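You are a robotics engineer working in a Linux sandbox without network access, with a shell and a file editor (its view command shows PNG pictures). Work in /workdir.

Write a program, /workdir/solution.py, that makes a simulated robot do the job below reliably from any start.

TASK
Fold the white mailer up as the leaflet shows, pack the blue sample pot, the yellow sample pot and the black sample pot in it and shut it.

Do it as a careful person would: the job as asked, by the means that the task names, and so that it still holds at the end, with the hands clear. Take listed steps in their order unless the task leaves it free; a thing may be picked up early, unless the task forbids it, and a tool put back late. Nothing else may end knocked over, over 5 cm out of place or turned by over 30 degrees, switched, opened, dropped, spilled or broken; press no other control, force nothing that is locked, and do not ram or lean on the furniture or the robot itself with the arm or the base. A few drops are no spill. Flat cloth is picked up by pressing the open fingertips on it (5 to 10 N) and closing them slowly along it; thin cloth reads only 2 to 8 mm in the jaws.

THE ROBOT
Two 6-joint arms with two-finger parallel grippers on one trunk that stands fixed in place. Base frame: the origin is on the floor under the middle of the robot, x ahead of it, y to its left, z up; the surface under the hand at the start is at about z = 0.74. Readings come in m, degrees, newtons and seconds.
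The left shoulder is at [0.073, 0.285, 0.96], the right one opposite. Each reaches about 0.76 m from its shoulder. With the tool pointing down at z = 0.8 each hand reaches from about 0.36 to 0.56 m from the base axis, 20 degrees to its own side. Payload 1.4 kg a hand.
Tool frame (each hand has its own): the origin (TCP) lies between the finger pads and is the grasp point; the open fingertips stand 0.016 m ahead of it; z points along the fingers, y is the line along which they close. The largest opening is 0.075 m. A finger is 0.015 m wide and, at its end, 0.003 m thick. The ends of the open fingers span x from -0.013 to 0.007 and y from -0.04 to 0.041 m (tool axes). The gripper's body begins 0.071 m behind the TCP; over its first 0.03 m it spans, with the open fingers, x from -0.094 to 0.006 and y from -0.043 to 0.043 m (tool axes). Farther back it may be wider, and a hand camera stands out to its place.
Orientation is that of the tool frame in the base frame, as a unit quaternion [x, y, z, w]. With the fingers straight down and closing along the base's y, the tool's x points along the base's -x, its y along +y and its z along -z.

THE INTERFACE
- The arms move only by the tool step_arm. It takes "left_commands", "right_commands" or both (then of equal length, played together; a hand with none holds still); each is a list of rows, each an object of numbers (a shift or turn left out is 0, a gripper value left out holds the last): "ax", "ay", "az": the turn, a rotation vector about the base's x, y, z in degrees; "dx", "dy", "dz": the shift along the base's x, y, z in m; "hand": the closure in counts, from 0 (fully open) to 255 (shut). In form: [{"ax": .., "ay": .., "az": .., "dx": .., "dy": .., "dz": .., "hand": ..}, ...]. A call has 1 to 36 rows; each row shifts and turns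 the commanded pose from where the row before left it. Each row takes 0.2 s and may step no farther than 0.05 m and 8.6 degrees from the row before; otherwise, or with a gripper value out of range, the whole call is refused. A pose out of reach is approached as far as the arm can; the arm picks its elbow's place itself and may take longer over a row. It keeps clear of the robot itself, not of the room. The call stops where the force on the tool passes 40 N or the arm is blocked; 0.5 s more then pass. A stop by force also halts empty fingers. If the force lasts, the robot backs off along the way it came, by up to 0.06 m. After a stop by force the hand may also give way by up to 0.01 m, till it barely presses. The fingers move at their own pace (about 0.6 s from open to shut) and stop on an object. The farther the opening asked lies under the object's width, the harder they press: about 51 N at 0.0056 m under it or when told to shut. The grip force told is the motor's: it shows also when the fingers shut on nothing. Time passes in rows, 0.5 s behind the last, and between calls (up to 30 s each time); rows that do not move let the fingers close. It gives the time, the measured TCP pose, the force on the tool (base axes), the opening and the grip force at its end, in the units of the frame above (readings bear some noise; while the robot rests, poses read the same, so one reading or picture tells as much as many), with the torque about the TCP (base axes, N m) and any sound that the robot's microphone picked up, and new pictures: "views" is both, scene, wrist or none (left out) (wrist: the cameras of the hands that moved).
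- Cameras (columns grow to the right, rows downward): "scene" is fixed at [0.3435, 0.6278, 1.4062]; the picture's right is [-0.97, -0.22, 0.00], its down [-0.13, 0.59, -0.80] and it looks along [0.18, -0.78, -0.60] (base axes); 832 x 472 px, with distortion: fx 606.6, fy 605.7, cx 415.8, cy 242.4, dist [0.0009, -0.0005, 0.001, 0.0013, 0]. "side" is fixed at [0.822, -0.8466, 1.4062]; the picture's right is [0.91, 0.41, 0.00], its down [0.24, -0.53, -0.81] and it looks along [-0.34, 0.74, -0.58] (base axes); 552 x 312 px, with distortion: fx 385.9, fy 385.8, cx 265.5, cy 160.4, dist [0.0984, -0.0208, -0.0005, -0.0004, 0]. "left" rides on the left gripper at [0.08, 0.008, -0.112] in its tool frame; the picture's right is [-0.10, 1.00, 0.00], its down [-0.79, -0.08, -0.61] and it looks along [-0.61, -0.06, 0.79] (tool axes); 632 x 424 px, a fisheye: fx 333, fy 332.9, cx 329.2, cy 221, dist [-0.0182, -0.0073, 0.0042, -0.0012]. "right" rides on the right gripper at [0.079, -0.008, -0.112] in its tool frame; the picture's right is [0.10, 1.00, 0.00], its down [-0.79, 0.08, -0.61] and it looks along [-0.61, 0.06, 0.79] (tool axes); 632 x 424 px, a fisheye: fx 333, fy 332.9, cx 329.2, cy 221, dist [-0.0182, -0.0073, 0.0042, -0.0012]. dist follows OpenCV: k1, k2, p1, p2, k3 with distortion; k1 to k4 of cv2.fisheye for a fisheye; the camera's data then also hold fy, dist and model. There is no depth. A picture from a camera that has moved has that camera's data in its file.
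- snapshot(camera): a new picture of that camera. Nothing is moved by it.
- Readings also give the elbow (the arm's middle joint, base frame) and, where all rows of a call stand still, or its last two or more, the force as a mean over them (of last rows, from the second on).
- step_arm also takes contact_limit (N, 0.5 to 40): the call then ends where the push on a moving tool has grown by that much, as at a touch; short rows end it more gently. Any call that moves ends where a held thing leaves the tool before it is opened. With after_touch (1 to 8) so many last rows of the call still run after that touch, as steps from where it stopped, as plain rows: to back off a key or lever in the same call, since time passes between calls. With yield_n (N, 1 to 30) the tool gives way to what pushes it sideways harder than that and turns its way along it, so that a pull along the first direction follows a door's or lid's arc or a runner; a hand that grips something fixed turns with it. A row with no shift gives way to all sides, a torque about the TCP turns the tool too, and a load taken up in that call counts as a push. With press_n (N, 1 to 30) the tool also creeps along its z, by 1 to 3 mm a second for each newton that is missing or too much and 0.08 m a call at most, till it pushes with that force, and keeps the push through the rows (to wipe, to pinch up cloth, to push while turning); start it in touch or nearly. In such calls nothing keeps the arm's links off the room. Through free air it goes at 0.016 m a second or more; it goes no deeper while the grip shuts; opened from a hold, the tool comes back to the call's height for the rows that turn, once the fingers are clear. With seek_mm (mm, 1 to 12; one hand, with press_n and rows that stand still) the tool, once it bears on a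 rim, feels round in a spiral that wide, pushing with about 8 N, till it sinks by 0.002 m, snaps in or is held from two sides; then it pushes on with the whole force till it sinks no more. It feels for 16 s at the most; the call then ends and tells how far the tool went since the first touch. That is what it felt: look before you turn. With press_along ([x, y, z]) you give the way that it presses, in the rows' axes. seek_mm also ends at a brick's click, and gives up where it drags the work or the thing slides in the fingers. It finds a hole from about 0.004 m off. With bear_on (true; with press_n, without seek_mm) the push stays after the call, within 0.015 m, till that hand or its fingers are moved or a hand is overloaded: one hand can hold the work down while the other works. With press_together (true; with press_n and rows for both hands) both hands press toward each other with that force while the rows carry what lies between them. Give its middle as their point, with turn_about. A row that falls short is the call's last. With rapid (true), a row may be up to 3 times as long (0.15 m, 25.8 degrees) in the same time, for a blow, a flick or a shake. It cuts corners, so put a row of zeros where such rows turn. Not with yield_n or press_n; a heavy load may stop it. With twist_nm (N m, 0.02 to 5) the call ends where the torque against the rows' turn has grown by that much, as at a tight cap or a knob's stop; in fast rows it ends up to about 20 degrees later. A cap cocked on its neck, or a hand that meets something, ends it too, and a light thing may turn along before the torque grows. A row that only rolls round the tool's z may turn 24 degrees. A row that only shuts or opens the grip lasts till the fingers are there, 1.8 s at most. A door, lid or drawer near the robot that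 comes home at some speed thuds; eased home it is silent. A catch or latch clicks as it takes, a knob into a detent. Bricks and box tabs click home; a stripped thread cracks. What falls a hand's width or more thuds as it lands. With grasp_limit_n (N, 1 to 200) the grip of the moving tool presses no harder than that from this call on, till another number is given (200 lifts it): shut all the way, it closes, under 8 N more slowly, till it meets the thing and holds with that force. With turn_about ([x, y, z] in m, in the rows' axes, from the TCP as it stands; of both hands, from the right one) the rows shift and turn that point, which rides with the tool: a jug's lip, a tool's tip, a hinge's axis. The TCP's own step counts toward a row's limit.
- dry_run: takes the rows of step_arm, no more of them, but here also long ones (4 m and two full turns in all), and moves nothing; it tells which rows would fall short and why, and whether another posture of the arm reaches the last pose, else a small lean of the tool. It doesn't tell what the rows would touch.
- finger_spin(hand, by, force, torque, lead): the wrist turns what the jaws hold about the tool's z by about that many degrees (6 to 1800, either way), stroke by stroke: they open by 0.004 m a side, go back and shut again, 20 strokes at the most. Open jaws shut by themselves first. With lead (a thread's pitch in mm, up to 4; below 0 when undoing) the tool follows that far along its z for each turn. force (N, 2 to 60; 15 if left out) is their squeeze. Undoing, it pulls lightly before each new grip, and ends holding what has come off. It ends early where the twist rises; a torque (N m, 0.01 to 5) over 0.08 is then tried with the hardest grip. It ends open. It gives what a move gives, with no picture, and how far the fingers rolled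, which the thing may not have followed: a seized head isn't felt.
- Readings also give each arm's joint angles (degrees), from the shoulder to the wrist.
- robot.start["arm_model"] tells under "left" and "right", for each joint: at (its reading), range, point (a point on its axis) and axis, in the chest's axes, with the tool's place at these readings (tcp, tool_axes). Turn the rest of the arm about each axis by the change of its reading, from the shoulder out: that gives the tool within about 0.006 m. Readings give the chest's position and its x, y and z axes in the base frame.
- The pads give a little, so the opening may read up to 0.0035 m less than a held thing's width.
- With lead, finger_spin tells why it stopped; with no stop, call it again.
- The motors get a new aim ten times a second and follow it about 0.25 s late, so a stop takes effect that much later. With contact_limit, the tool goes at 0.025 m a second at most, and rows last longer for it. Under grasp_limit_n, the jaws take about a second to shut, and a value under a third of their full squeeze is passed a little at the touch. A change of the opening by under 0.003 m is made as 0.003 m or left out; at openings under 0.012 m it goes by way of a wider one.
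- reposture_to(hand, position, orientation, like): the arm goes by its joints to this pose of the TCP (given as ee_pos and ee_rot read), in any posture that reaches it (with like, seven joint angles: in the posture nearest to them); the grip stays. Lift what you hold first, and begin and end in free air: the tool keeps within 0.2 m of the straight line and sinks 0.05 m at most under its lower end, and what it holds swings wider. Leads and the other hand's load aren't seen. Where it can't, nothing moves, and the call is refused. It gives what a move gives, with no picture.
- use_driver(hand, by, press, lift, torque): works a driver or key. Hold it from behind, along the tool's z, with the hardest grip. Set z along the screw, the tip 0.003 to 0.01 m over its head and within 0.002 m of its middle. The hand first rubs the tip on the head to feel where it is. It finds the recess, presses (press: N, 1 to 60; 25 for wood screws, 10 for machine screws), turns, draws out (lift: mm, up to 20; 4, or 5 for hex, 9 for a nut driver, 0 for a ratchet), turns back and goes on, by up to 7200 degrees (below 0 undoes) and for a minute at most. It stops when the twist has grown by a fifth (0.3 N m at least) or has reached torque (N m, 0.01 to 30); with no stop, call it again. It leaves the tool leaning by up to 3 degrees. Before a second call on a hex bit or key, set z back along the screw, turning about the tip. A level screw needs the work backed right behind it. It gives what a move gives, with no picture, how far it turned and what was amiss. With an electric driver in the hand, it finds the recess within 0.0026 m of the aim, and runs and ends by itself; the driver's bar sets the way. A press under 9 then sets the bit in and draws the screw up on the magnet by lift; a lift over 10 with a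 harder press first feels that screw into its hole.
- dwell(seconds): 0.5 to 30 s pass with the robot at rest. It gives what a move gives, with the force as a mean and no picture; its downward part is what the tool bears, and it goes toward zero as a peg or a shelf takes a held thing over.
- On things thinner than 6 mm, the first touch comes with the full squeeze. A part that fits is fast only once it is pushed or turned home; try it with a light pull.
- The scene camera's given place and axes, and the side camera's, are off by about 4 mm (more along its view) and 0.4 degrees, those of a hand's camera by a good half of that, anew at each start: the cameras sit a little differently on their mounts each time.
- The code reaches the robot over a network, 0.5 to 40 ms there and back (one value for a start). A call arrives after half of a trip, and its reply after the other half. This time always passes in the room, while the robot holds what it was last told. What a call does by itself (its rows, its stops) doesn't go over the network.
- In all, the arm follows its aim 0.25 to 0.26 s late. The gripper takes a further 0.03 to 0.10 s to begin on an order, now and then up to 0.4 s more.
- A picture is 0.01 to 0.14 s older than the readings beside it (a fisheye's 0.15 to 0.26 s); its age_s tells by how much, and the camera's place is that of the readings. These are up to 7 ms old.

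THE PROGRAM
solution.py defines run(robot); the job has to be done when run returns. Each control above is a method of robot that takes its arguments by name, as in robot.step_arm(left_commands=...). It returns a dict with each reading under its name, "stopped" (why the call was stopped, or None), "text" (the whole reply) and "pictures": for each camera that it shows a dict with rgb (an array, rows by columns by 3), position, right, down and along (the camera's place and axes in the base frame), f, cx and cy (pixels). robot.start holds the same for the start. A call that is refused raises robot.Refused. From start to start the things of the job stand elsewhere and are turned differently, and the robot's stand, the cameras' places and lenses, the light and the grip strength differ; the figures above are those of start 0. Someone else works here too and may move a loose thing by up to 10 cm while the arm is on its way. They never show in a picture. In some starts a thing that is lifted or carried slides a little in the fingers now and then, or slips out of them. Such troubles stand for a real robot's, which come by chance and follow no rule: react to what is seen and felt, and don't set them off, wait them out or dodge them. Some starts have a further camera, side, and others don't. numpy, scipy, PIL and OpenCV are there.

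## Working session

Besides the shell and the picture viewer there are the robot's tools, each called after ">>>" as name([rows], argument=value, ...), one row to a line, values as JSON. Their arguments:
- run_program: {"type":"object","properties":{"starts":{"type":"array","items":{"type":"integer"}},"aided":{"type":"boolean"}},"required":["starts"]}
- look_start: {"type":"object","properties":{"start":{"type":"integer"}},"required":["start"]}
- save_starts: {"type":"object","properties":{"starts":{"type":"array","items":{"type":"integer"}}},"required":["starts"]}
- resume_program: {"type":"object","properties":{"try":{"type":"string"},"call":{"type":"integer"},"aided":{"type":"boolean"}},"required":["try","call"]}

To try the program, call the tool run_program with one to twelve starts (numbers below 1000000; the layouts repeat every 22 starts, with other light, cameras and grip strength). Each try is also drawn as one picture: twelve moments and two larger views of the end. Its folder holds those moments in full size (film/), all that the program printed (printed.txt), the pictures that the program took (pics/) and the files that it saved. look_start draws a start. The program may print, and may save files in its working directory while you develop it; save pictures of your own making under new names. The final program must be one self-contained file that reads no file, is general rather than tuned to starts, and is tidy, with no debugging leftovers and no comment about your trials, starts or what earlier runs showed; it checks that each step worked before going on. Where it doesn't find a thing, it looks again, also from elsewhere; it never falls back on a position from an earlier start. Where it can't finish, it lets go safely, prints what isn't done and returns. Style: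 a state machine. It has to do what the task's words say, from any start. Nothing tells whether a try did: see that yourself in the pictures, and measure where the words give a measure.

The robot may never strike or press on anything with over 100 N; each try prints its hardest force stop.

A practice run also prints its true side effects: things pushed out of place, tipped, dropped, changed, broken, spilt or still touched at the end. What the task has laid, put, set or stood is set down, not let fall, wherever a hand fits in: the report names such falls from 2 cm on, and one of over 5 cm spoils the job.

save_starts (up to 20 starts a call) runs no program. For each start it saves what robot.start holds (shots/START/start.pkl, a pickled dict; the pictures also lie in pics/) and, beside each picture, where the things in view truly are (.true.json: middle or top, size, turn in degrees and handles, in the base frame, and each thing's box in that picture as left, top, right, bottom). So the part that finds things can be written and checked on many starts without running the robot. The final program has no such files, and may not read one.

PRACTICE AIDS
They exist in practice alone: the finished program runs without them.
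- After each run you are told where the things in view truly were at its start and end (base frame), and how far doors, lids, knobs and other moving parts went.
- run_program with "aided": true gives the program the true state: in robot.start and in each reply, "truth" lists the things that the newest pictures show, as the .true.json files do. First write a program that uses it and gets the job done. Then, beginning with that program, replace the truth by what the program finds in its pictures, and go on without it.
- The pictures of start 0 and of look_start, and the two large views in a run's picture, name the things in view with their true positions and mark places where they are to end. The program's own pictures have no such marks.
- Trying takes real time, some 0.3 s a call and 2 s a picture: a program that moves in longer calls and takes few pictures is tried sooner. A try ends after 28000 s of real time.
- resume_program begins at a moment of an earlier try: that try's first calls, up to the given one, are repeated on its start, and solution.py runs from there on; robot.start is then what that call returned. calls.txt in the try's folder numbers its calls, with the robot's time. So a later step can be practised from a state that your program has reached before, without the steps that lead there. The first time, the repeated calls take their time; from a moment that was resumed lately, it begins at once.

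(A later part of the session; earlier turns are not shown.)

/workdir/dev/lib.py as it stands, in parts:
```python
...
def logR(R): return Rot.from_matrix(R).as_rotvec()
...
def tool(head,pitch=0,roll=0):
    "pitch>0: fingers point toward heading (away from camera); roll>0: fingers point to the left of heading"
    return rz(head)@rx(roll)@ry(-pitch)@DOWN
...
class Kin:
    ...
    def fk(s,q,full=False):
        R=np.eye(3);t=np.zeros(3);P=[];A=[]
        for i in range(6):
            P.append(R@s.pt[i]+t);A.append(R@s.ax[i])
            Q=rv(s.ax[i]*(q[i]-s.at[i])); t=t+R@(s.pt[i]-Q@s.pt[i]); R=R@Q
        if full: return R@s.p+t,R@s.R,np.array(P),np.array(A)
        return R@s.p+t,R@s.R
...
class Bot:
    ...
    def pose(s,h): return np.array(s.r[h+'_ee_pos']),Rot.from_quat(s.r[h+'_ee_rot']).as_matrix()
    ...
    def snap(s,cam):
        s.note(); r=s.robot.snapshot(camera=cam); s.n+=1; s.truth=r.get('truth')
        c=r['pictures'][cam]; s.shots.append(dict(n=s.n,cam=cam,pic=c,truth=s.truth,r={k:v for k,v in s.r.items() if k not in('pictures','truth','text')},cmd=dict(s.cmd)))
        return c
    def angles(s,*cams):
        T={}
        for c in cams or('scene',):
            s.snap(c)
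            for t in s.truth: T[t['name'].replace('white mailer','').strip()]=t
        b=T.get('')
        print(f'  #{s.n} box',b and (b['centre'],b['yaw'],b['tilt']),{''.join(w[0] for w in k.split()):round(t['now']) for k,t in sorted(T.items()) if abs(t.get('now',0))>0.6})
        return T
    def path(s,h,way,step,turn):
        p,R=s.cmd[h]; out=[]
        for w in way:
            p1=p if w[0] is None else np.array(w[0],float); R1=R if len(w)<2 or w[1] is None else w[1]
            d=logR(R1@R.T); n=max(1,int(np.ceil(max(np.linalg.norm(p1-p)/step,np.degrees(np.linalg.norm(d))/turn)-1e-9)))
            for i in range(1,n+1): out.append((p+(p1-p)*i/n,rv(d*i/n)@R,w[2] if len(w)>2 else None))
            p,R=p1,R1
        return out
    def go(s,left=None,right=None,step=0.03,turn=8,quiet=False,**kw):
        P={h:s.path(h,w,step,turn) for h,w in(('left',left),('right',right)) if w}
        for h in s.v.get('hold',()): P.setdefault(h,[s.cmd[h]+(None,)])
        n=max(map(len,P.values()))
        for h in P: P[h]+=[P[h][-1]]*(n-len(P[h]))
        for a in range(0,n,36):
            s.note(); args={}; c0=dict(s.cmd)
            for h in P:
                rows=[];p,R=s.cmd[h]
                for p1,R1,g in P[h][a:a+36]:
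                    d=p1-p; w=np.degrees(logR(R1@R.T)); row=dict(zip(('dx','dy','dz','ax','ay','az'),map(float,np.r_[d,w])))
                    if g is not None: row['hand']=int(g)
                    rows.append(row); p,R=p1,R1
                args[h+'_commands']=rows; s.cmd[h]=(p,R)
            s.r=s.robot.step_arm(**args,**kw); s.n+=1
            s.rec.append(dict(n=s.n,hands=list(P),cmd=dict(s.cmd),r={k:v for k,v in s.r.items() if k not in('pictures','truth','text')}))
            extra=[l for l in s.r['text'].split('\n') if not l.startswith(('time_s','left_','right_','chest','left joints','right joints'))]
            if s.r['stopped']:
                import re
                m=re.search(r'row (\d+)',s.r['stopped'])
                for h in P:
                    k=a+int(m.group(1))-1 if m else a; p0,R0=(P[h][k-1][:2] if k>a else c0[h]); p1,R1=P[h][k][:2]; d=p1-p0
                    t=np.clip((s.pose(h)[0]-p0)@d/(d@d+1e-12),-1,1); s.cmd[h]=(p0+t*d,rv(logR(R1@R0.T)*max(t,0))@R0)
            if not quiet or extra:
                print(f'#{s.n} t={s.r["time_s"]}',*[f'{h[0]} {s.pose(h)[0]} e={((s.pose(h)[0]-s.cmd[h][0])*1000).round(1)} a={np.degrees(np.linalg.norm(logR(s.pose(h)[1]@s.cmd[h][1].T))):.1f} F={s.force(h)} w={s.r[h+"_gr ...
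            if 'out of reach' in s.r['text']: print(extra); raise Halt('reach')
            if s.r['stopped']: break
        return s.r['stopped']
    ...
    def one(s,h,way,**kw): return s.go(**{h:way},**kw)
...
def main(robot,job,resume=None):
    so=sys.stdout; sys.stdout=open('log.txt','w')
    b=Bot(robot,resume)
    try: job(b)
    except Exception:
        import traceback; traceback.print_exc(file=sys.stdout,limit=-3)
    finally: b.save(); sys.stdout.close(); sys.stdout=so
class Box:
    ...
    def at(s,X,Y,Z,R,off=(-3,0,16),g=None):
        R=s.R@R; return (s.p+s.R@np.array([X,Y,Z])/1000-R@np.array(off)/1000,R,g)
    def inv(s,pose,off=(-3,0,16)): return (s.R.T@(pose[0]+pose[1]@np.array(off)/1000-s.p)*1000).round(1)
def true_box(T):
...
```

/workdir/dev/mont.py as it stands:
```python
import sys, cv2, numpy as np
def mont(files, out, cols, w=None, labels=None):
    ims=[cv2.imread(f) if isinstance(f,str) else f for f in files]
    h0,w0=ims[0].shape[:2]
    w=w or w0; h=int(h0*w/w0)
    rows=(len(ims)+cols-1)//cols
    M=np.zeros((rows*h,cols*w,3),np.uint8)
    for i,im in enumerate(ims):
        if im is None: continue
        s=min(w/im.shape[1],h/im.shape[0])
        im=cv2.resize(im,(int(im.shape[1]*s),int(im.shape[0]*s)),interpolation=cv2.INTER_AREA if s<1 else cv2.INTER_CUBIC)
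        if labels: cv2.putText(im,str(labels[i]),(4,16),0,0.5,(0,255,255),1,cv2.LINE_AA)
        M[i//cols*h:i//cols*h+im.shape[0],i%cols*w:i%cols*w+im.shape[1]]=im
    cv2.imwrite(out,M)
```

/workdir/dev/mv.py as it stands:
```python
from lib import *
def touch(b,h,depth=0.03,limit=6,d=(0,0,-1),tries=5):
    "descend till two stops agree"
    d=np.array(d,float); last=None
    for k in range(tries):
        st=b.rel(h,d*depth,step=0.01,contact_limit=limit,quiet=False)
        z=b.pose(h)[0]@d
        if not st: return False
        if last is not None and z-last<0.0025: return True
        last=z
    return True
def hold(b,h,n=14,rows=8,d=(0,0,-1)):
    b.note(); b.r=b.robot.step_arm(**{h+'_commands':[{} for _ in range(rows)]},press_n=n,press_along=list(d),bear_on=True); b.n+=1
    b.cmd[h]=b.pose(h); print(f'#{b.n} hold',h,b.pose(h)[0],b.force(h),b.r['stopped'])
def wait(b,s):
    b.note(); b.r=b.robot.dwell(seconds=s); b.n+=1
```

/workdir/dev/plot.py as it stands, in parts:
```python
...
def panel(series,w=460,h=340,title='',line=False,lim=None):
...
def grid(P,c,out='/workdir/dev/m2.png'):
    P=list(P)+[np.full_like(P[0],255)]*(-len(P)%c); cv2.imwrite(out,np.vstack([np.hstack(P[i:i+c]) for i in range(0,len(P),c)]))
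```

```bash
cd /workdir; python3 dev/v.py -c 4 -w 380
```

```text
/workdir/runs/018_start4
#1 t=2.4 r [ 0.3276 -0.3319  0.778 ] e=[ 0.6 -1.9  2. ] a=0.3 F=[-0.6  0.8  2.7] w=0.0
#2 t=3.9 r [ 0.3278 -0.3319  0.768 ] e=[ 0.8 -1.9  2. ] a=0.2 F=[0.8 0.4 1. ] w=0.0
#3 t=5.4 r [ 0.3278 -0.332   0.763 ] e=[ 0.8 -2.   2. ] a=0.2 F=[0.2 1.7 0.4] w=0.0
#4 t=7.0 r [ 0.3282 -0.3321  0.7583] e=[ 1.2 -2.1  2.3] a=0.2 F=[-0.2  0.1  2. ] w=0.0
#5 t=8.5 r [ 0.3285 -0.332   0.755 ] e=[ 1.5 -2.   4. ] a=0.2 F=[-0.3  0.5  3.8] w=0.0
#6 t=10.0 r [ 0.3286 -0.332   0.7546] e=[ 1.6 -2.   8.6] a=0.2 F=[ 0.7 -0.4  6.8] w=0.0
#7 t=11.6 r [ 0.3287 -0.332   0.7539] e=[ 1.7 -2.  12.9] a=0.2 F=[-0.3  0.  12.3] w=0.0
#8 t=13.1 r [ 0.3287 -0.3321  0.7535] e=[ 1.7 -2.1 17.5] a=0.3 F=[-1.2  0.1 16.3] w=0.0
#9 t=14.7 r [ 0.3287 -0.3318  0.7531] e=[ 1.7 -1.8 22.1] a=0.4 F=[-1.3  0.6 20. ] w=0.0
#10 t=16.2 r [ 0.3287 -0.332   0.7536] e=[ 1.7 -2.  17.6] a=0.4 F=[ 1.   1.  15.5] w=0.0
#11 t=17.7 r [ 0.3288 -0.332   0.754 ] e=[ 1.8 -2.  13. ] a=0.4 F=[ 1.9 -0.8 11.2] w=0.0
#12 t=19.3 r [ 0.3288 -0.3319  0.7545] e=[ 1.8 -1.9  8.5] a=0.3 F=[ 1.9 -0.4  7.1] w=0.0
#13 t=20.8 r [ 0.3288 -0.3317  0.755 ] e=[ 1.8 -1.7  4. ] a=0.2 F=[3.  0.3 4.1] w=0.0
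#14 t=22.3 r [ 0.3273 -0.3311  0.7551] e=[ 0.3 -1.1 -0.9] a=0.3 F=[ 2.5 -0.9 -0.2] w=0.0
#15 t=23.9 r [ 0.3277 -0.3315  0.7593] e=[ 0.7 -1.5 -1.7] a=0.4 F=[ 1.2  0.2 -0.6] w=0.0
#16 t=25.4 r [ 0.3266 -0.3308  0.7637] e=[-0.4 -0.8 -2.3] a=0.3 F=[ 0.2 -0.6 -0.1] w=0.0
#17 t=26.4 r [ 0.3291 -0.331   0.7559] e=[ 2.1 -1.   9.9] a=0.8 F=[ 1.  -1.1  0.6] w=0.0 stops so far: 1, the hardest at 40 N stopped in row 3 (right hand): the force on the tool passed its limit at 40 N (the readings are from after the stop); the commanded pose is now the measured one
#18 t=27.9 r [ 0.3297 -0.3316  0.7544] e=[ 2.7 -1.6 18.4] a=0.9 F=[-2.5  0.6  7.9] w=0.0 stops so far: 1, the hardest at 40 N
#19 t=29.4 r [ 0.3295 -0.3333  0.7544] e=[-1.6  3.6 18.4] a=1.3 F=[0.3 0.8 9.3] w=0.0 stops so far: 1, the hardest at 40 N
#20 t=31.0 r [ 0.3306 -0.3307  0.7544] e=[-8.8 -3.9 18.4] a=1.9 F=[-2.2 -1.9  6.7] w=0.0 stops so far: 1, the hardest at 40 N
#21 t=32.5 r [ 0.3298 -0.3356  0.7546] e=[-6.7  9.3 18.6] a=2.4 F=[0.3 2.3 8.6] w=0.0 stops so far: 1, the hardest at 40 N
#22 t=34.2 r [ 0.3292 -0.3288  0.7547] e=[11.9 -9.7 18.7] a=3.3 F=[ 1.7 -2.7  8.8] w=0.0 stops so far: 1, the hardest at 40 N
#23 t=35.8 r [ 0.3281 -0.3348  0.7547] e=[15.3  6.5 18.7] a=3.6 F=[2.4 2.1 8.1] w=0.0 stops so far: 1, the hardest at 40 N
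#24 t=37.3 r [ 0.3294 -0.3276  0.7545] e=[  5.9 -12.5  18.5] a=3.3 F=[-1.5 -5.4  5.8] w=0.0 stops so far: 1, the hardest at 40 N
#25 t=38.9 r [ 0.3301 -0.3316  0.7542] e=[-2.6  1.7 18.2] a=0.4 F=[-1.6  0.6  7.9] w=0.0 stops so far: 1, the hardest at 40 N
#26 t=40.4 r [ 0.3296 -0.3317  0.7543] e=[ 8.3 -1.3 18.3] a=1.8 F=[ 1.7 -0.7  7.5] w=0.0 stops so far: 1, the hardest at 40 N
#27 t=41.9 r [ 0.3295 -0.3323  0.7543] e=[ 0.4  3.  18.3] a=0.4 F=[0.7 1.5 7.9] w=0.0 stops so far: 1, the hardest at 40 N
#28 t=43.5 r [ 0.33   -0.3333  0.7545] e=[-8.7  4.9 18.5] a=1.7 F=[-3.   2.1  9.4] w=0.0 stops so far: 1, the hardest at 40 N
#29 t=44.8 r [ 0.328  -0.3314  0.8522] e=[ 1.  -1.4  6.2] a=0.7 F=[ 0.3 -0.6 -1.4] w=0.0 stops so far: 1, the hardest at 40 N
#30 t=47.5 r [ 0.329  -0.3406  0.7843] e=[ 3.7 -2.4 11.1] a=0.8 F=[1.2 0.6 3.4] w=0.0 stops so far: 1, the hardest at 40 N
#31 t=49.1 r [ 0.3279 -0.3395  0.7733] e=[ 2.6 -1.3 10.1] a=0.6 F=[-0.4  0.1  0.7] w=0.0 stops so far: 1, the hardest at 40 N
#32 t=50.6 r [ 0.3284 -0.3394  0.7688] e=[ 3.1 -1.2 10.6] a=0.7 F=[ 0.4 -0.3  1.6] w=0.0 stops so far: 1, the hardest at 40 N
#33 t=52.1 r [ 0.3281 -0.3394  0.7635] e=[ 2.8 -1.2 10.3] a=0.7 F=[ 0.1  0.1 -0.2] w=0.0 stops so far: 1, the hardest at 40 N
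#34 t=53.7 r [ 0.328  -0.3394  0.7587] e=[ 2.7 -1.2 10.5] a=0.7 F=[ 0.1 -0.2  0.6] w=0.0 stops so far: 1, the hardest at 40 N
#35 t=55.2 r [ 0.3281 -0.3396  0.7581] e=[ 2.8 -1.4 14.9] a=0.7 F=[-1.  -0.5  8.6] w=0.0 stops so far: 1, the hardest at 40 N
#36 t=56.7 r [ 0.3282 -0.3391  0.7577] e=[ 2.9 -0.9 19.5] a=0.7 F=[-3.6  0.7 12.7] w=0.0 stops so far: 1, the hardest at 40 N
#37 t=58.3 r [ 0.3281 -0.3392  0.7574] e=[ 2.8 -1.  24.2] a=0.7 F=[-4.1 -0.3 19.8] w=0.0 stops so far: 1, the hardest at 40 N
#38 t=59.8 r [ 0.3283 -0.3395  0.7568] e=[ 3.  -1.3 28.6] a=1.2 F=[-8.2 -0.8 26.7] w=0.0 stops so far: 1, the hardest at 40 N
#39 t=61.4 r [ 0.3284 -0.3393  0.7573] e=[ 3.1 -1.1 24.1] a=1.4 F=[-4.9 -0.9 19.4] w=0.0 stops so far: 1, the hardest at 40 N
#40 t=62.9 r [ 0.3282 -0.3396  0.7578] e=[ 2.9 -1.4 19.6] a=1.4 F=[-3.4 -0.9 14.8] w=0.0 stops so far: 1, the hardest at 40 N
#41 t=64.4 r [ 0.3283 -0.3393  0.7583] e=[ 3.  -1.1 15.1] a=1.4 F=[-2.1 -1.1  7.5] w=0.0 stops so far: 1, the hardest at 40 N
#42 t=66.0 r [ 0.3283 -0.3392  0.7588] e=[ 3.  -1.  10.6] a=1.4 F=[ 0.3 -2.   2.9] w=0.0 stops so far: 1, the hardest at 40 N
#43 t=67.5 r [ 0.3265 -0.3387  0.7605] e=[ 1.2 -0.5  7.3] a=1.2 F=[ 0.3  0.4 -1.1] w=0.0 stops so far: 1, the hardest at 40 N
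#44 t=69.0 r [ 0.326  -0.3378  0.7661] e=[0.7 0.4 7.9] a=1.1 F=[-0.3 -0.3 -0.6] w=0.0 stops so far: 1, the hardest at 40 N
#45 t=70.6 r [ 0.325  -0.337   0.7702] e=[-0.3  1.2  7. ] a=1.0 F=[-0.3  0.2 -0.8] w=0.0 stops so far: 1, the hardest at 40 N
#46 t=71.5 r [ 0.3302 -0.3385  0.7589] e=[ 4.9 -0.3 15.7] a=1.4 F=[ 0.1 -0.7  1.9] w=0.0 stops so far: 2, the hardest at 40 N stopped in row 3 (right hand): the force on the tool passed its limit at 40 N (the readings are from after the stop); the commanded pose is now the measured one
#47 t=73.1 r [ 0.3301 -0.3386  0.7579] e=[ 4.8 -0.4 24.7] a=1.4 F=[-2.7  0.2  9.6] w=0.0 stops so far: 2, the hardest at 40 N
#48 t=74.6 r [ 0.3303 -0.3409  0.7578] e=[-3.6  5.1 24.6] a=2.6 F=[-4.5  0.1 12.2] w=0.0 stops so far: 2, the hardest at 40 N
#49 t=76.2 r [ 0.3288 -0.3394  0.758 ] e=[14.   0.3 24.8] a=3.2 F=[-0.7 -2.1 10.4] w=0.0 stops so far: 2, the hardest at 40 N
#50 t=77.7 r [ 0.3295 -0.3403  0.7579] e=[ 7.1  7.  24.7] a=3.9 F=[-4.4  0.7  9.6] w=0.0 stops so far: 2, the hardest at 40 N
#51 t=79.2 r [ 0.3301 -0.3414  0.7576] e=[-0.3  5.8 24.4] a=2.7 F=[-3.9  1.1 12.8] w=0.0 stops so far: 2, the hardest at 40 N
#52 t=80.8 r [ 0.3313 -0.3357  0.7578] e=[  2.2 -10.3  24.6] a=1.9 F=[-3.8 -3.7 13.3] w=0.0 stops so far: 2, the hardest at 40 N
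#53 t=82.3 r [ 0.3303 -0.339   0.7579] e=[ 7.3 -4.4 24.7] a=1.6 F=[-1.5 -0.3  9.7] w=0.0 stops so far: 2, the hardest at 40 N
#54 t=83.8 r [ 0.331  -0.3386  0.7575] e=[-2.  -0.3 24.3] a=2.1 F=[-5.  -2.6 14.1] w=0.0 stops so far: 2, the hardest at 40 N
#55 t=85.4 r [ 0.331  -0.3379  0.7578] e=[-1.3 -6.  24.6] a=2.3 F=[-3.6 -3.8 15.7] w=0.0 stops so far: 2, the hardest at 40 N
#56 t=86.9 r [ 0.3323 -0.3352  0.7576] e=[ -5.8 -11.   24.4] a=2.8 F=[-3.7 -4.  14.4] w=0.0 stops so far: 2, the hardest at 40 N
#57 t=88.5 r [ 0.3314 -0.3417  0.7572] e=[-7.6  7.  24. ] a=3.3 F=[-2.6  0.6  9.5] w=0.0 stops so far: 2, the hardest at 40 N
#58 t=89.8 r [ 0.3283 -0.338   0.8564] e=[ 3.   0.2 13.2] a=1.4 F=[-0.7 -1.6 -1.3] w=0.0 stops so far: 2, the hardest at 40 N
#59 t=93.1 l [0.4693 0.0218 0.7713] e=[-1.6 -0.3  3.6] a=0.3 F=[-2.2  0.3  0.9] w=0.0 r [ 0.2886 -0.0338  0.7841] e=[ 6.   0.5 15.8] a=1.5 F=[0.1 1.1 3.2] w=0.0 stops so far: 2, the hardest at 40 N
#60 hold left [0.4698 0.0208 0.76  ] [-3.1  2.1 12.3] None
#61 t=96.8 r [ 0.2881 -0.0337  0.7663] e=[ 5.5  0.6 22. ] a=1.6 F=[-2.8 -2.8  9.3] w=0.0 stops so far: 2, the hardest at 40 N
-127.7 -37.7 14.3
  #62 box ([0.427, -0.021, 0.741], -105.0, 0) {}
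#63 t=98.6 r [ 0.3086 -0.04    0.7809] e=[ 5.7 -0.3 16.3] a=1.5 F=[-1.8 -1.5  1.2] w=0.0 stops so far: 2, the hardest at 40 N
[-106.2  -38.5   28.8]
#64 t=100.1 r [ 0.3156 -0.0443  0.8128] e=[ 2.4 -1.8 12.2] a=0.9 F=[ 0.   0.1 -1.8] w=0.0 stops so far: 2, the hardest at 40 N
  #65 box ([0.428, -0.021, 0.741], -105.0, 0) {}
#66 t=101.5 r [ 0.3527 -0.0528  0.8247] e=[ 4.9 -1.1 16.1] a=1.5 F=[-2.5 -1.7 -0.2] w=0.0 stops so far: 2, the hardest at 40 N
  #67 box ([0.428, -0.021, 0.741], -105.0, 0) {}
#68 t=103.7 r [ 0.285  -0.0363  0.8068] e=[ 4.4 -2.5 14.5] a=0.8 F=[2.8 2.4 0.4] w=0.0 stops so far: 2, the hardest at 40 N
  #69 box ([0.428, -0.021, 0.741], -105.0, 0) {}
#70 t=105.8 r [ 0.3724 -0.0583  0.82  ] e=[ 3.8 -1.  15.5] a=1.3 F=[-2.1 -1.3  0.3] w=0.0 stops so far: 2, the hardest at 40 N
  #71 box ([0.428, -0.021, 0.741], -105.0, 0) {}
#72 t=108.6 r [ 0.285  -0.0358  0.8052] e=[ 4.4 -2.  12.9] a=0.7 F=[3.4 1.1 0.2] w=0.0 stops so far: 2, the hardest at 40 N
  #73 box ([0.428, -0.022, 0.741], -105.0, 0) {}
#74 t=111.4 r [ 0.387  -0.0636  0.805 ] e=[ 2.1 -2.  14.8] a=0.9 F=[-2.3 -0.2  1.2] w=0.0 stops so far: 2, the hardest at 40 N
  #75 box ([0.428, -0.022, 0.741], -105.0, 0) {}
#76 t=114.8 r [ 0.2857 -0.0365  0.807 ] e=[ 5.1 -2.7 14.7] a=0.7 F=[ 2.6  0.9 -1. ] w=0.0 stops so far: 2, the hardest at 40 N
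  #77 box ([0.428, -0.022, 0.741], -105.0, 0) {}
#78 t=118.0 r [ 0.3938 -0.0641  0.7926] e=[ 2.9 -0.8 15.7] a=0.9 F=[-2.6 -0.5  0.9] w=0.0 stops so far: 2, the hardest at 40 N
  #79 box ([0.428, -0.022, 0.741], -105.0, 0) {}
#80 t=121.8 r [ 0.2858 -0.0352  0.8064] e=[ 5.2 -1.4 14.1] a=0.8 F=[ 2.2  0.9 -1.8] w=0.0 stops so far: 2, the hardest at 40 N
  #81 box ([0.428, -0.022, 0.741], -105.0, 0) {}
#82 t=125.1 r [ 0.3954 -0.0654  0.7858] e=[ 3.2 -1.8 16.2] a=1.0 F=[-1.5 -0.6  2.3] w=0.0 stops so far: 2, the hardest at 40 N
  #83 box ([0.428, -0.022, 0.741], -105.0, 0) {}
#84 t=129.1 r [ 0.2863 -0.0349  0.8057] e=[ 5.7 -1.1 13.4] a=0.7 F=[ 3.7  2.2 -2.3] w=0.0 stops so far: 2, the hardest at 40 N
  #85 box ([0.428, -0.022, 0.741], -105.0, 0) {}
#86 t=132.5 r [ 0.3953 -0.0651  0.7858] e=[ 3.1 -1.5 16.2] a=0.9 F=[-0.8 -0.2  2.4] w=0.0 stops so far: 2, the hardest at 40 N
  #88 box ([0.429, -0.022, 0.741], -105.0, 0) {}
#89 t=157.0 r [ 0.2845 -0.0349  0.8066] e=[ 3.9 -1.1 14.3] a=0.7 F=[ 3.   2.  -1.2] w=0.0 stops so far: 2, the hardest at 40 N
  #90 box ([0.429, -0.022, 0.741], -105.0, 0) {}
  #92 box ([0.429, -0.023, 0.741], -105.0, 0) {}
  #95 box ([0.431, -0.023, 0.741], -105.0, 0) {}
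```

```bash
cd /workdir; python3 - <<'E'
s=open('dev/lib.py').read()
s=s.replace("""            s.rec.append(""","""                if 'now the measured one' in s.r['stopped']: s.cmd={h:s.pose(h) for h in s.cmd}
            s.rec.append(""")
s=s.replace("('time_s','left_'","('stops so far','time_s','left_'")
open('dev/lib.py','w').write(s)
E
cat > dev/stiff.py <<'E'
import sys,glob; sys.path.insert(0,'/workdir/dev')
from lib import *
from plot import *
run='/workdir/runs/018_start4'; S=pickle.load(open(run+'/rec.pkl','rb')); st=pickle.load(open(run+'/state.pkl','rb')); kin=pickle.loads(st[min(st)])[1]; h='right'; D=[]
for s in S:
    r=s['r']; q=np.radians(np.array(r[h+'_joint angles'])[J]); p,R,P,A=kin[h].fk(q,True)
    Jm=np.vstack([np.cross(A,p-P).T,A.T]); pm=np.array(r[h+'_ee_pos']); Rm=Rot.from_quat(r[h+'_ee_rot']).as_matrix()
    e=np.r_[pm-s['cmd'][h][0],logR(Rm@s['cmd'][h][1].T)]; W=np.r_[r[h+'_ft_force'],r[h+'_torque']]
    D.append((s['n'],np.linalg.solve(Jm,e),Jm.T@W))
G=[(2,16),(18,28),(31,45),(47,57)]
grid([panel([([d[1][j] for d in D if a<=d[0]<=b],[d[2][j] for d in D if a<=d[0]<=b]) for a,b in G],title=f'j{j}') for j in range(6)],3)
for j in range(6):
    X=[];Y=[]
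    for a,b in G:
        x=np.array([d[1][j] for d in D if a<=d[0]<=b]); y=np.array([d[2][j] for d in D if a<=d[0]<=b]); X+=list(x-x.mean()); Y+=list(y-y.mean())
    X=np.array(X);Y=np.array(Y); k=X@Y/(X@X); print(j,k,np.std(Y-k*X),np.std(Y))
E
python3 dev/stiff.py
cat > solution.py <<'E'
import sys; sys.path.insert(0,'/workdir/dev')
from lib import *
from mv import *
def run(robot): main(robot,job)
def job(b):
    B=true_box(b.r['truth']); b.v['B']=B
    H=tool(-65,22); L=tool(90,28,-14)
    b.go(left=[B.at(35,45,90,H,g=255),B.at(35,45,14,H)],right=[B.at(-133,-40,90,L,g=255),B.at(-133,-40,16,L)])
    hold(b,'left',14,10)
    b.one('right',[B.at(-133,-40,-8,L)],step=.005)
    x,y,z=B.inv(b.pose('right')); print(x,y,z); y=-40; z-=2
    b.angles('side')
    b.one('right',[B.at(-133,y,z,L),B.at(-112,y,z,L)],step=0.008); print(B.inv(b.pose('right')))
    b.one('right',[B.at(-61.5-52*np.cos(t),y,z+56*np.sin(t),L) for t in np.radians([8,16,24,32,40])])
    b.angles('side')
    def arc(t,r=42): 
        t=np.radians(t); return B.at(-61.5-r*np.cos(t)-4*np.sin(t),y,z+2+r*np.sin(t)-3*np.cos(t),L)
    for top in(90,120,150,170,180):
        b.one('right',[arc(t) for t in range(60,top+1,10)],quiet=True); b.angles('side')
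        b.one('right',[arc(t) for t in range(top,39,-10)]+[B.at(-135,y,40,L)],quiet=True); b.angles('side')
    b.one('right',[arc(t) for t in range(60,181,10)]); wait(b,20); b.angles('side')
    b.one('right',[arc(t) for t in range(180,39,-10)]+[B.at(-135,y,40,L)]); b.angles('side')
    wait(b,30); b.angles('side')
    wait(b,30); wait(b,30); b.angles('side')
E
```

```text
Traceback (most recent call last):
  File "/workdir/dev/stiff.py", line 2, in <module>
    from lib import *
  File "/workdir/dev/lib.py", line 100
    if 'now the measured one' in s.r['stopped']: s.cmd={h:s.pose(h) for h in s.cmd}
IndentationError: unexpected indent
```

>>> run_program(starts=[4], aided=true)

```text
start 4: the program crashed; ended at 0 s after 0 calls; force stops 0; side effects: none; picture: runs/019_start4/film.png
truly, at the start (base frame, m): white mailer middle [0.427, -0.021, 0.741], turned -105.0 degrees; blue sample pot middle [0.575, 0.373, 0.752], turned 164.0 degrees; white mailer inside top [0.431, -0.022, 0.743], turned -105.0 degrees; yellow sample pot middle [0.455, -0.353, 0.752], turned 140.0 degrees; black sample pot middle [0.515, -0.263, 0.752], turned 137.0 degrees; white mailer right inner wall middle [0.377, -0.209, 0.741], turned to 0.0 degrees (shut 90.0, open 0.0); white mailer right wall top middle [0.386, -0.176, 0.741], turned to 0.0 degrees (shut 90.0, open 0.0); white mailer left front ear middle [0.369, 0.116, 0.741], turned to -0.0 degrees (shut 90.0, open 0.0); white mailer right outer wall middle [0.395, -0.142, 0.741], turned to 0.0 degrees (shut 90.0, open 0.0); white mailer right front ear middle [0.308, -0.111, 0.741], turned to -0.0 degrees (shut 90.0, open 0.0); white mailer front wall middle [0.338, 0.003, 0.741], turned to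 0.0 degrees (shut 90.0, open 0.0); white mailer right back ear middle [0.486, -0.158, 0.741], turned to 0.0 degrees (shut 90.0, open 0.0); white mailer left outer wall middle [0.459, 0.1, 0.741], turned to 0.0 degrees (shut 90.0, open 0.0); white mailer left wall top middle [0.468, 0.133, 0.741], turned to 0.0 degrees (shut 90.0, open 0.0); white mailer left inner wall middle [0.477, 0.166, 0.741], turned to 0.0 degrees (shut 90.0, open 0.0); white mailer back wall middle [0.517, -0.045, 0.741], turned to -0.0 degrees (shut 90.0, open 0.0)
truly, at the end (base frame, m): white mailer middle [0.427, -0.021, 0.741], turned -105.0 degrees; blue sample pot middle [0.575, 0.373, 0.752], turned 164.0 degrees; white mailer inside top [0.431, -0.022, 0.743], turned -105.0 degrees; yellow sample pot middle [0.455, -0.353, 0.752], turned 140.0 degrees; black sample pot middle [0.515, -0.263, 0.752], turned 137.0 degrees; white mailer right inner wall middle [0.377, -0.209, 0.741], turned to 0.0 degrees (shut 90.0, open 0.0); white mailer right wall top middle [0.386, -0.176, 0.741], turned to 0.0 degrees (shut 90.0, open 0.0); white mailer left front ear middle [0.369, 0.116, 0.741], turned to -0.0 degrees (shut 90.0, open 0.0); white mailer right outer wall middle [0.395, -0.142, 0.741], turned to 0.0 degrees (shut 90.0, open 0.0); white mailer right front ear middle [0.308, -0.111, 0.741], turned to -0.0 degrees (shut 90.0, open 0.0); white mailer front wall middle [0.338, 0.003, 0.741], turned to 0.0 degrees (shut 90.0, open 0.0); white mailer right back ear middle [0.486, -0.158, 0.741], turned to 0.0 degrees (shut 90.0, open 0.0); white mailer left outer wall middle [0.459, 0.1, 0.741], turned to 0.0 degrees (shut 90.0, open 0.0); white mailer left wall top middle [0.468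, 0.133, 0.741], turned to 0.0 degrees (shut 90.0, open 0.0); white mailer left inner wall middle [0.477, 0.166, 0.741], turned to 0.0 degrees (shut 90.0, open 0.0); white mailer back wall middle [0.517, -0.045, 0.741], turned to -0.0 degrees (shut 90.0, open 0.0)
truly, parts that move: white mailer right inner wall turns from 90 (shut) to 0 (open) degrees: 0 at the start, 0 to 0 on the way, 0 at the end; white mailer right wall top turns from 90 (shut) to 0 (open) degrees: 0 at the start, 0 to 0 on the way, 0 at the end; white mailer left front ear turns from 90 (shut) to 0 (open) degrees: -0 at the start, -0 to -0 on the way, -0 at the end; white mailer right outer wall turns from 90 (shut) to 0 (open) degrees: 0 at the start, 0 to 0 on the way, 0 at the end; white mailer right front ear turns from 90 (shut) to 0 (open) degrees: -0 at the start, -0 to -0 on the way, -0 at the end; white mailer front wall turns from 90 (shut) to 0 (open) degrees: 0 at the start, 0 to 0 on the way, 0 at the end; white mailer right back ear turns from 90 (shut) to 0 (open) degrees: 0 at the start, 0 to 0 on the way, 0 at the end; white mailer left outer wall turns from 90 (shut) to 0 (open) degrees: 0 at the start, 0 to 0 on the way, 0 at the end
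Traceback (most recent call last):
  File "solution.py", line 2, in <module>
    from lib import *
  File "/workdir/dev/lib.py", line 100
    if 'now the measured one' in s.r['stopped']: s.cmd={h:s.pose(h) for h in s.cmd}
IndentationError: unexpected indent
```

```bash
cd /workdir; python3 dev/v.py -c 4 -w 380
```

```text
/workdir/runs/019_start4Traceback (most recent call last):
  File "/workdir/dev/v.py", line 8, in <module>
    if not a.q: print(open(run+'/log.txt').read())
                      ~~~~^^^^^^^^^^^^^^^^
FileNotFoundError: [Errno 2] No such file or directory: '/workdir/runs/019_start4/log.txt'
```

```bash
cd /workdir; python3 - <<'E'
s=open('dev/lib.py').read()
s=s.replace("""                if 'now the measured one' in s.r['stopped']: s.cmd={h:s.pose(h) for h in s.cmd}
""","")
s=s.replace("""            if not quiet or extra:""","""                if 'now the measured one' in s.r['stopped']: s.cmd={h:s.pose(h) for h in s.cmd}
            if not quiet or extra:""")
open('dev/lib.py','w').write(s)
E
python3 dev/stiff.py; python3 dev/fake.py 4
```

```text
0 62.02388647701156 0.20320596085201784 0.404365785002659
1 69.17280565849624 0.4242840651145981 1.29760418112636
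2 72.40823037223633 0.3576531010310142 0.6510576995938718
3 11.94098452367896 0.25837789493380164 0.4124179518521623
4 11.878702953951285 0.14182006919227966 0.24500126236099018
5 10.323347617548071 0.05395353608347339 0.0761465311596383
calls 37 ok
```

>>> run_program(starts=[4], aided=true)

```text
start 4: the program ran to its end; ended at 159 s after 37 calls; force stops 1, the hardest at 40 N; side effects: sample box is still touched; picture: runs/020_start4/film.png
truly, at the start (base frame, m): white mailer middle [0.427, -0.021, 0.741], turned -105.0 degrees; blue sample pot middle [0.575, 0.373, 0.752], turned 164.0 degrees; white mailer inside top [0.431, -0.022, 0.743], turned -105.0 degrees; yellow sample pot middle [0.455, -0.353, 0.752], turned 140.0 degrees; black sample pot middle [0.515, -0.263, 0.752], turned 137.0 degrees; white mailer right inner wall middle [0.377, -0.209, 0.741], turned to 0.0 degrees (shut 90.0, open 0.0); white mailer right wall top middle [0.386, -0.176, 0.741], turned to 0.0 degrees (shut 90.0, open 0.0); white mailer left front ear middle [0.369, 0.116, 0.741], turned to -0.0 degrees (shut 90.0, open 0.0); white mailer right outer wall middle [0.395, -0.142, 0.741], turned to 0.0 degrees (shut 90.0, open 0.0); white mailer right front ear middle [0.308, -0.111, 0.741], turned to -0.0 degrees (shut 90.0, open 0.0); white mailer front wall middle [0.338, 0.003, 0.741], turned to 0.0 degrees (shut 90.0, open 0.0); white mailer right back ear middle [0.486, -0.158, 0.741], turned to 0.0 degrees (shut 90.0, open 0.0); white mailer left outer wall middle [0.459, 0.1, 0.741], turned to 0.0 degrees (shut 90.0, open 0.0); white mailer left wall top middle [0.468, 0.133, 0.741], turned to 0.0 degrees (shut 90.0, open 0.0);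 white mailer left inner wall middle [0.477, 0.166, 0.741], turned to 0.0 degrees (shut 90.0, open 0.0); white mailer back wall middle [0.517, -0.045, 0.741], turned to -0.0 degrees (shut 90.0, open 0.0)
truly, at the end (base frame, m): white mailer middle [0.441, -0.022, 0.741], turned -106.0 degrees; blue sample pot middle [0.575, 0.373, 0.752], turned 164.0 degrees; white mailer inside top [0.444, -0.024, 0.743], turned -106.0 degrees; yellow sample pot middle [0.455, -0.353, 0.752], turned 140.0 degrees; black sample pot middle [0.515, -0.263, 0.752], turned 137.0 degrees; white mailer left outer wall middle [0.475, 0.098, 0.741], turned to 0.0 degrees (shut 90.0, open 0.0); white mailer right front ear middle [0.32, -0.11, 0.742], turned to 0.0 degrees (shut 90.0, open 0.0); white mailer back wall middle [0.53, -0.048, 0.741], turned to 0.0 degrees (shut 90.0, open 0.0); white mailer front wall middle [0.352, 0.003, 0.741], turned to 0.0 degrees (shut 90.0, open 0.0); white mailer left back ear middle [0.561, 0.065, 0.742], turned to 0.0 degrees (shut 90.0, open 0.0); white mailer left wall top middle [0.485, 0.131, 0.741], turned to 0.0 degrees (shut 90.0, open 0.0); white mailer left front ear middle [0.385, 0.116, 0.742], turned to 0.0 degrees (shut 90.0, open 0.0); white mailer left inner wall middle [0.495, 0.164, 0.741], turned to -0.0 degrees (shut 90.0, open 0.0); white mailer right outer wall middle [0.406, -0.142, 0.741], turned to 0.0 degrees (shut 90.0, open 0.0); white mailer lid middle [0.618, -0.074, 0.741], turned to -0.0 degrees (shut 90.0, open 0.0); white mailer left lid wing middle [0.648, 0.027, 0.742], turned to 0.0 degrees (shut 90.0, open 0.0)
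truly, parts that move: white mailer right inner wall turns from 90 (shut) to 0 (open) degrees: 0 at the start, 0 to 0 on the way, -0 at the end; white mailer right wall top turns from 90 (shut) to 0 (open) degrees: 0 at the start, 0 to 0 on the way, -0 at the end; white mailer left front ear turns from 90 (shut) to 0 (open) degrees: -0 at the start, -0 to -0 on the way, 0 at the end; white mailer right outer wall turns from 90 (shut) to 0 (open) degrees: 0 at the start, 0 to 0.1 on the way, 0 at the end; white mailer right front ear turns from 90 (shut) to 0 (open) degrees: -0 at the start, -0 to -0 on the way, 0 at the end; white mailer front wall turns from 90 (shut) to 0 (open) degrees: 0 at the start, -0.3 to 0 on the way, 0 at the end; white mailer right back ear turns from 90 (shut) to 0 (open) degrees: 0 at the start, 0 to 0 on the way, 0 at the end; white mailer left outer wall turns from 90 (shut) to 0 (open) degrees: 0 at the start, 0 to 0 on the way, 0 at the end
```

```bash
cd /workdir; python3 dev/v.py -c 4 -w 380
```

```text
/workdir/runs/020_start4
#1 t=3.4 l [0.4714 0.0207 0.7715] e=[ 0.5 -1.4  3.8] a=0.5 F=[-1.7 -0.7  1.3] w=0.0 r [ 0.2832 -0.0341  0.771 ] e=[0.6 0.2 2.7] a=0.6 F=[-0.1 -0.3  1.8] w=0.0
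#2 hold left [0.4719 0.0206 0.7602] [-5.4  3.4 12.2] None
#3 t=7.6 r [ 0.2862 -0.0324  0.7686] e=[0. 0. 0.] a=0.0 F=[0.2 0.2 2.3] w=0.0 stopped in row 5 (right hand): the force on the tool passed its limit at 40 N (the readings are from after the stop); the commanded pose is now the measured one
-129.7 -37.1 16.5
  #4 box ([0.431, -0.022, 0.742], -106.0, 0) {}
#5 t=9.0 r [ 0.3023 -0.0374  0.7673] e=[-0.6  2.3  0.5] a=0.9 F=[-1.6 -0.7  1.7] w=0.0
[-113.1  -37.7   15.1]
#6 t=10.5 r [ 0.3107 -0.0448  0.795 ] e=[-2.5 -2.3 -7.8] a=0.8 F=[-1.5 -1.2 -1.5] w=0.0
  #7 box ([0.44, -0.022, 0.742], -106.0, 0) {}
  #9 box ([0.44, -0.022, 0.742], -106.0, 0) {}
  #11 box ([0.44, -0.022, 0.742], -106.0, 0) {}
  #13 box ([0.44, -0.022, 0.742], -106.0, 0) {}
  #15 box ([0.44, -0.022, 0.742], -106.0, 0) {}
  #17 box ([0.44, -0.022, 0.742], -106.0, 0) {}
  #19 box ([0.44, -0.022, 0.742], -106.0, 0) {}
  #21 box ([0.44, -0.022, 0.742], -106.0, 0) {}
  #23 box ([0.44, -0.022, 0.742], -106.0, 0) {}
  #25 box ([0.44, -0.022, 0.742], -106.0, 0) {}
  #27 box ([0.44, -0.022, 0.742], -106.0, 0) {}
#28 t=42.9 r [ 0.3898 -0.0646  0.7696] e=[-2.4 -1.  -2.2] a=0.6 F=[-4.2 -2.6  1.6] w=0.0
  #30 box ([0.44, -0.022, 0.742], -106.0, 0) {}
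#31 t=67.4 r [ 0.2788 -0.0364  0.7878] e=[-1.8 -2.6 -4.5] a=1.0 F=[ 1.3  2.1 -0.9] w=0.0
  #32 box ([0.44, -0.022, 0.742], -106.0, 0) {}
  #34 box ([0.441, -0.022, 0.742], -106.0, 0) {}
  #37 box ([0.441, -0.022, 0.741], -106.0, 0) {}
```

```bash
cd /workdir; python3 dev/v.py -q -s 4 -c 1 -w 800 -z .16; python3 - <<'E'
import cv2,glob
a=cv2.imread('/workdir/dev/m1.png'); f=sorted(glob.glob('/workdir/runs/020_start4/film/*')); print(f)
b=cv2.imread(f[0]); b=cv2.resize(b,(b.shape[1]*600//b.shape[0],600))
import numpy as np
cv2.imwrite('/workdir/dev/m1.png',np.hstack([a,b]))
E
```

```text
/workdir/runs/020_start4
['/workdir/runs/020_start4/film/00_0s.png', '/workdir/runs/020_start4/film/01_6s.png', '/workdir/runs/020_start4/film/02_12s.png', '/workdir/runs/020_start4/film/03_19s.png', '/workdir/runs/020_start4/film/04_25s.png', '/workdir/runs/020_start4/film/05_32s.png', '/workdir/runs/020_start4/film/06_40s.png', '/workdir/runs/020_start4/film/07_63s.png', '/workdir/runs/020_start4/film/08_98s.png', '/workdir/runs/020_start4/film/09_129s.png', '/workdir/runs/020_start4/film/10_159s.png', '/workdir/runs/020_start4/film/11_159s.png']
```

View /workdir/dev/m1.png

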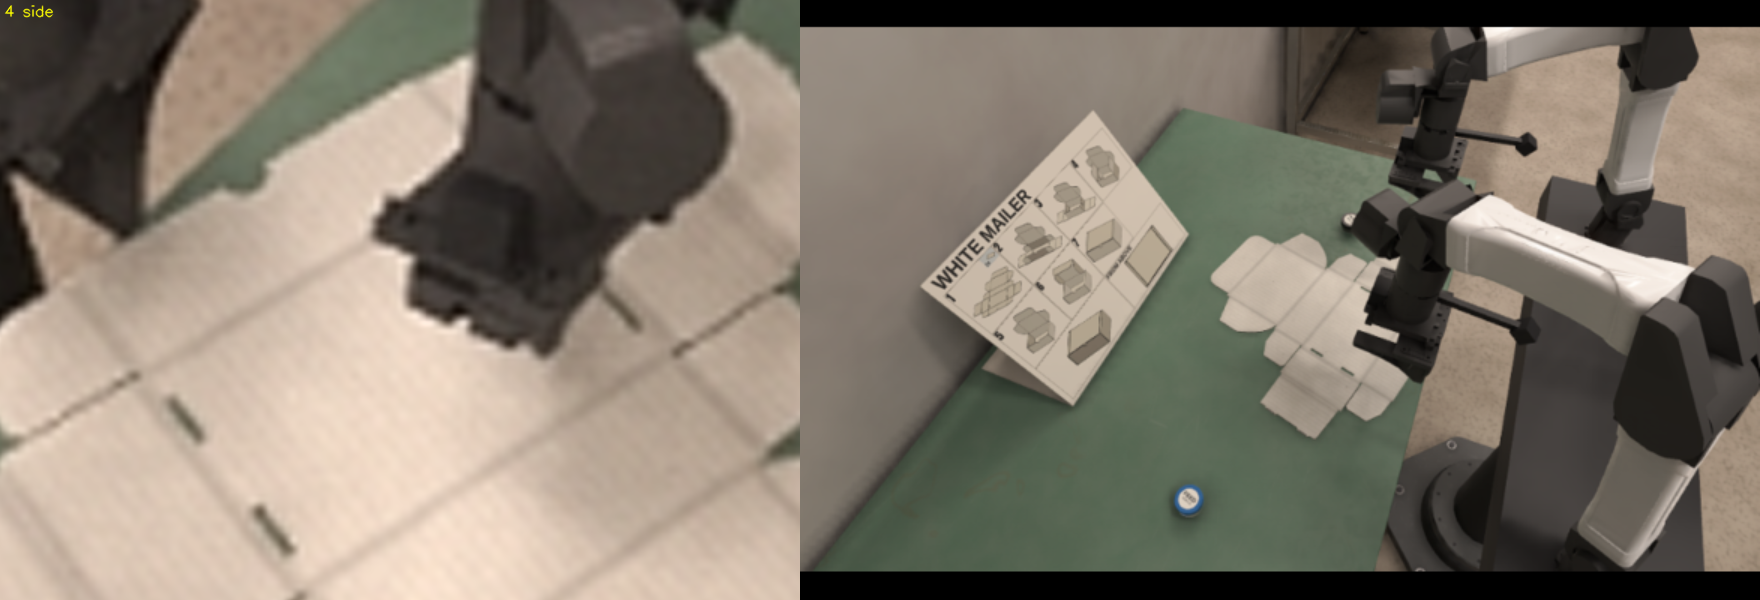

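```bash
cd /workdir; python3 - <<'E'
import sys; sys.path.insert(0,'/workdir/dev')
from lib import *
S=pickle.load(open('runs/018_start4/rec.pkl','rb'))
for s in S:
    if s['n'] in(59,61,63,9,38): r=s['r']; print(s['n'],r['right_ee_pos'],r['right_ft_force'],r['right_torque'],r['right_joint angles'],r['left_ft_force'])
import glob
f=sorted(glob.glob('/workdir/runs/020_start4/film/*'))
cv2.imwrite('dev/m1.png',np.hstack([cv2.imread(f[1]),cv2.imread(f[2])]))
E
cat runs/020_start4/calls.txt | head
```

```text
9 [0.3287, -0.3318, 0.7531] [-1.3, 0.6, 20.0] [0.01, -0.05, -0.01] [-5.7, 30.6, 0.0, 123.4, 26.3, 90.2, -5.8] [0.5, 0.6, 0.1]
38 [0.3283, -0.3395, 0.7568] [-8.2, -0.8, 26.7] [-0.11, 0.11, 0.08] [-15.3, 19.8, 0.0, 140.1, 12.5, 64.9, -73.2] [-1.0, 0.2, -0.2]
59 [0.2886, -0.0338, 0.7841] [0.1, 1.1, 3.2] [-0.11, 0.09, 0.0] [53.0, 18.6, 0.0, 138.6, -9.7, 91.1, -25.9] [-2.2, 0.3, 0.9]
61 [0.2881, -0.0337, 0.7663] [-2.8, -2.8, 9.3] [-0.12, 0.1, -0.01] [53.1, 22.5, 0.0, 139.3, -14.3, 91.1, -25.8] [-6.3, 3.2, 14.5]
63 [0.3086, -0.04, 0.7809] [-1.8, -1.5, 1.2] [0.08, -0.05, -0.05] [49.5, 20.5, 0.0, 136.9, -10.0, 89.5, -29.0] [-4.6, 3.1, 14.3]
1 3.4 s step_arm
2 5.9 s step_arm
3 7.6 s step_arm
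4 7.6 s snapshot
5 9.0 s step_arm
6 10.5 s step_arm
7 10.6 s snapshot
8 11.9 s step_arm
9 11.9 s snapshot
10 14.1 s step_arm
```

View /workdir/dev/m1.png

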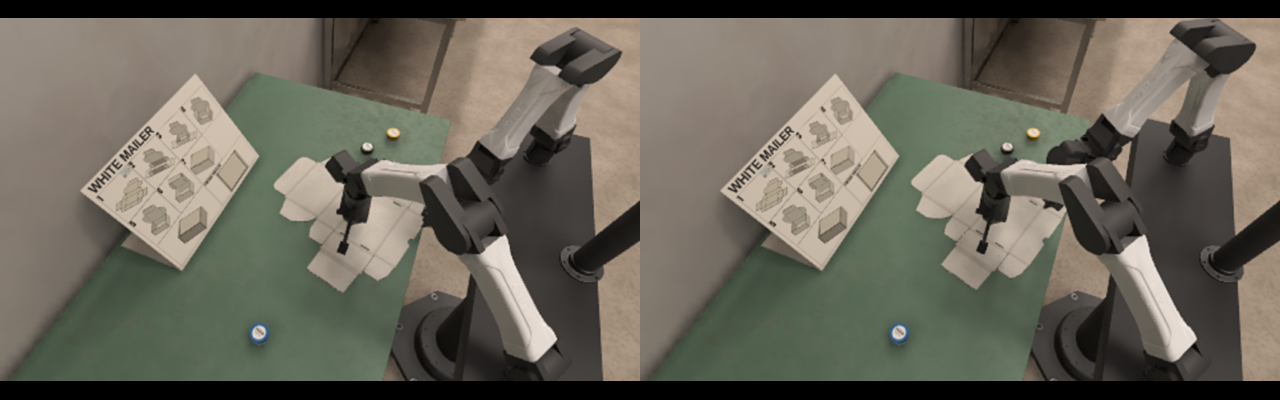

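```bash
cd /workdir; cat > solution.py <<'E'
import sys; sys.path.insert(0,'/workdir/dev')
from lib import *
from mv import *
def run(robot): main(robot,job,resume=('020_start4',2))
def job(b):
    B=b.v['B']; L=tool(90,28,-14)
    for z in(16,12,8,4):
        b.one('right',[B.at(-133,-40,z,L)]*4); print(B.inv(b.pose('right')),b.r['right_torque'])
    b.snap('right'); b.snap('side'); b.snap('left'); b.snap('scene')
E
python3 dev/fake.py 4
```

```text
calls 10 ok
```

>>> resume_program(try="020_start4", call=2, aided=true)

```text
start 4: the program ran to its end; ended at 11 s after 8 calls; force stops 0; side effects: sample box is still touched; sample box front is still touched; picture: runs/021_start4/film.png
truly, at the start (base frame, m): white mailer middle [0.427, -0.021, 0.741], turned -105.0 degrees; blue sample pot middle [0.575, 0.373, 0.752], turned 164.0 degrees; white mailer inside top [0.431, -0.022, 0.743], turned -105.0 degrees; yellow sample pot middle [0.455, -0.353, 0.752], turned 140.0 degrees; black sample pot middle [0.515, -0.263, 0.752], turned 137.0 degrees; white mailer right inner wall middle [0.377, -0.209, 0.741], turned to 0.0 degrees (shut 90.0, open 0.0); white mailer right wall top middle [0.386, -0.176, 0.741], turned to 0.0 degrees (shut 90.0, open 0.0); white mailer left front ear middle [0.369, 0.116, 0.741], turned to -0.0 degrees (shut 90.0, open 0.0); white mailer right outer wall middle [0.395, -0.142, 0.741], turned to 0.0 degrees (shut 90.0, open 0.0); white mailer right front ear middle [0.308, -0.111, 0.741], turned to -0.0 degrees (shut 90.0, open 0.0); white mailer front wall middle [0.338, 0.003, 0.741], turned to 0.0 degrees (shut 90.0, open 0.0); white mailer right back ear middle [0.486, -0.158, 0.741], turned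 to 0.0 degrees (shut 90.0, open 0.0); white mailer left outer wall middle [0.459, 0.1, 0.741], turned to 0.0 degrees (shut 90.0, open 0.0); white mailer left wall top middle [0.468, 0.133, 0.741], turned to 0.0 degrees (shut 90.0, open 0.0); white mailer left inner wall middle [0.477, 0.166, 0.741], turned to 0.0 degrees (shut 90.0, open 0.0); white mailer back wall middle [0.517, -0.045, 0.741], turned to -0.0 degrees (shut 90.0, open 0.0)
truly, at the end (base frame, m): white mailer middle [0.428, -0.022, 0.741], turned -105.0 degrees; blue sample pot middle [0.575, 0.373, 0.752], turned 164.0 degrees; white mailer inside top [0.432, -0.023, 0.743], turned -105.0 degrees; yellow sample pot middle [0.455, -0.353, 0.752], turned 140.0 degrees; black sample pot middle [0.515, -0.263, 0.752], turned 137.0 degrees; white mailer right front ear middle [0.31, -0.112, 0.741], turned to 0.0 degrees (shut 90.0, open 0.0); white mailer front wall middle [0.339, 0.002, 0.741], turned to -0.0 degrees (shut 90.0, open 0.0); white mailer back wall middle [0.518, -0.046, 0.741], turned to 0.0 degrees (shut 90.0, open 0.0); white mailer left outer wall middle [0.461, 0.099, 0.742], turned to 0.0 degrees (shut 90.0, open 0.0); white mailer left back ear middle [0.547, 0.068, 0.742], turned to 0.0 degrees (shut 90.0, open 0.0); white mailer left wall top middle [0.47, 0.132, 0.742], turned to -0.0 degrees (shut 90.0, open 0.0); white mailer left front ear middle [0.37, 0.115, 0.741], turned to 0.0 degrees (shut 90.0, open 0.0); white mailer right outer wall middle [0.396, -0.143, 0.742], turned to 0.0 degrees (shut 90.0, open 0.0); white mailer left inner wall middle [0.478, 0.166, 0.742], turned to -0.0 degrees (shut 90.0, open 0.0); white mailer lid middle [0.607, -0.069, 0.741], turned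 to -0.0 degrees (shut 90.0, open 0.0); white mailer left lid wing middle [0.635, 0.032, 0.742], turned to 0.0 degrees (shut 90.0, open 0.0)
truly, parts that move: white mailer right inner wall turns from 90 (shut) to 0 (open) degrees: 0 at the start, 0 to 0 on the way, 0 at the end; white mailer right wall top turns from 90 (shut) to 0 (open) degrees: 0 at the start, 0 to 0 on the way, 0 at the end; white mailer left front ear turns from 90 (shut) to 0 (open) degrees: -0 at the start, -0 to -0 on the way, 0 at the end; white mailer right outer wall turns from 90 (shut) to 0 (open) degrees: 0 at the start, 0 to 0 on the way, 0 at the end; white mailer right front ear turns from 90 (shut) to 0 (open) degrees: -0 at the start, -0 to -0 on the way, 0 at the end; white mailer front wall turns from 90 (shut) to 0 (open) degrees: 0 at the start, 0 to 0 on the way, -0 at the end; white mailer right back ear turns from 90 (shut) to 0 (open) degrees: 0 at the start, 0 to 0 on the way, 0 at the end; white mailer left outer wall turns from 90 (shut) to 0 (open) degrees: 0 at the start, 0 to 0 on the way, 0 at the end
```

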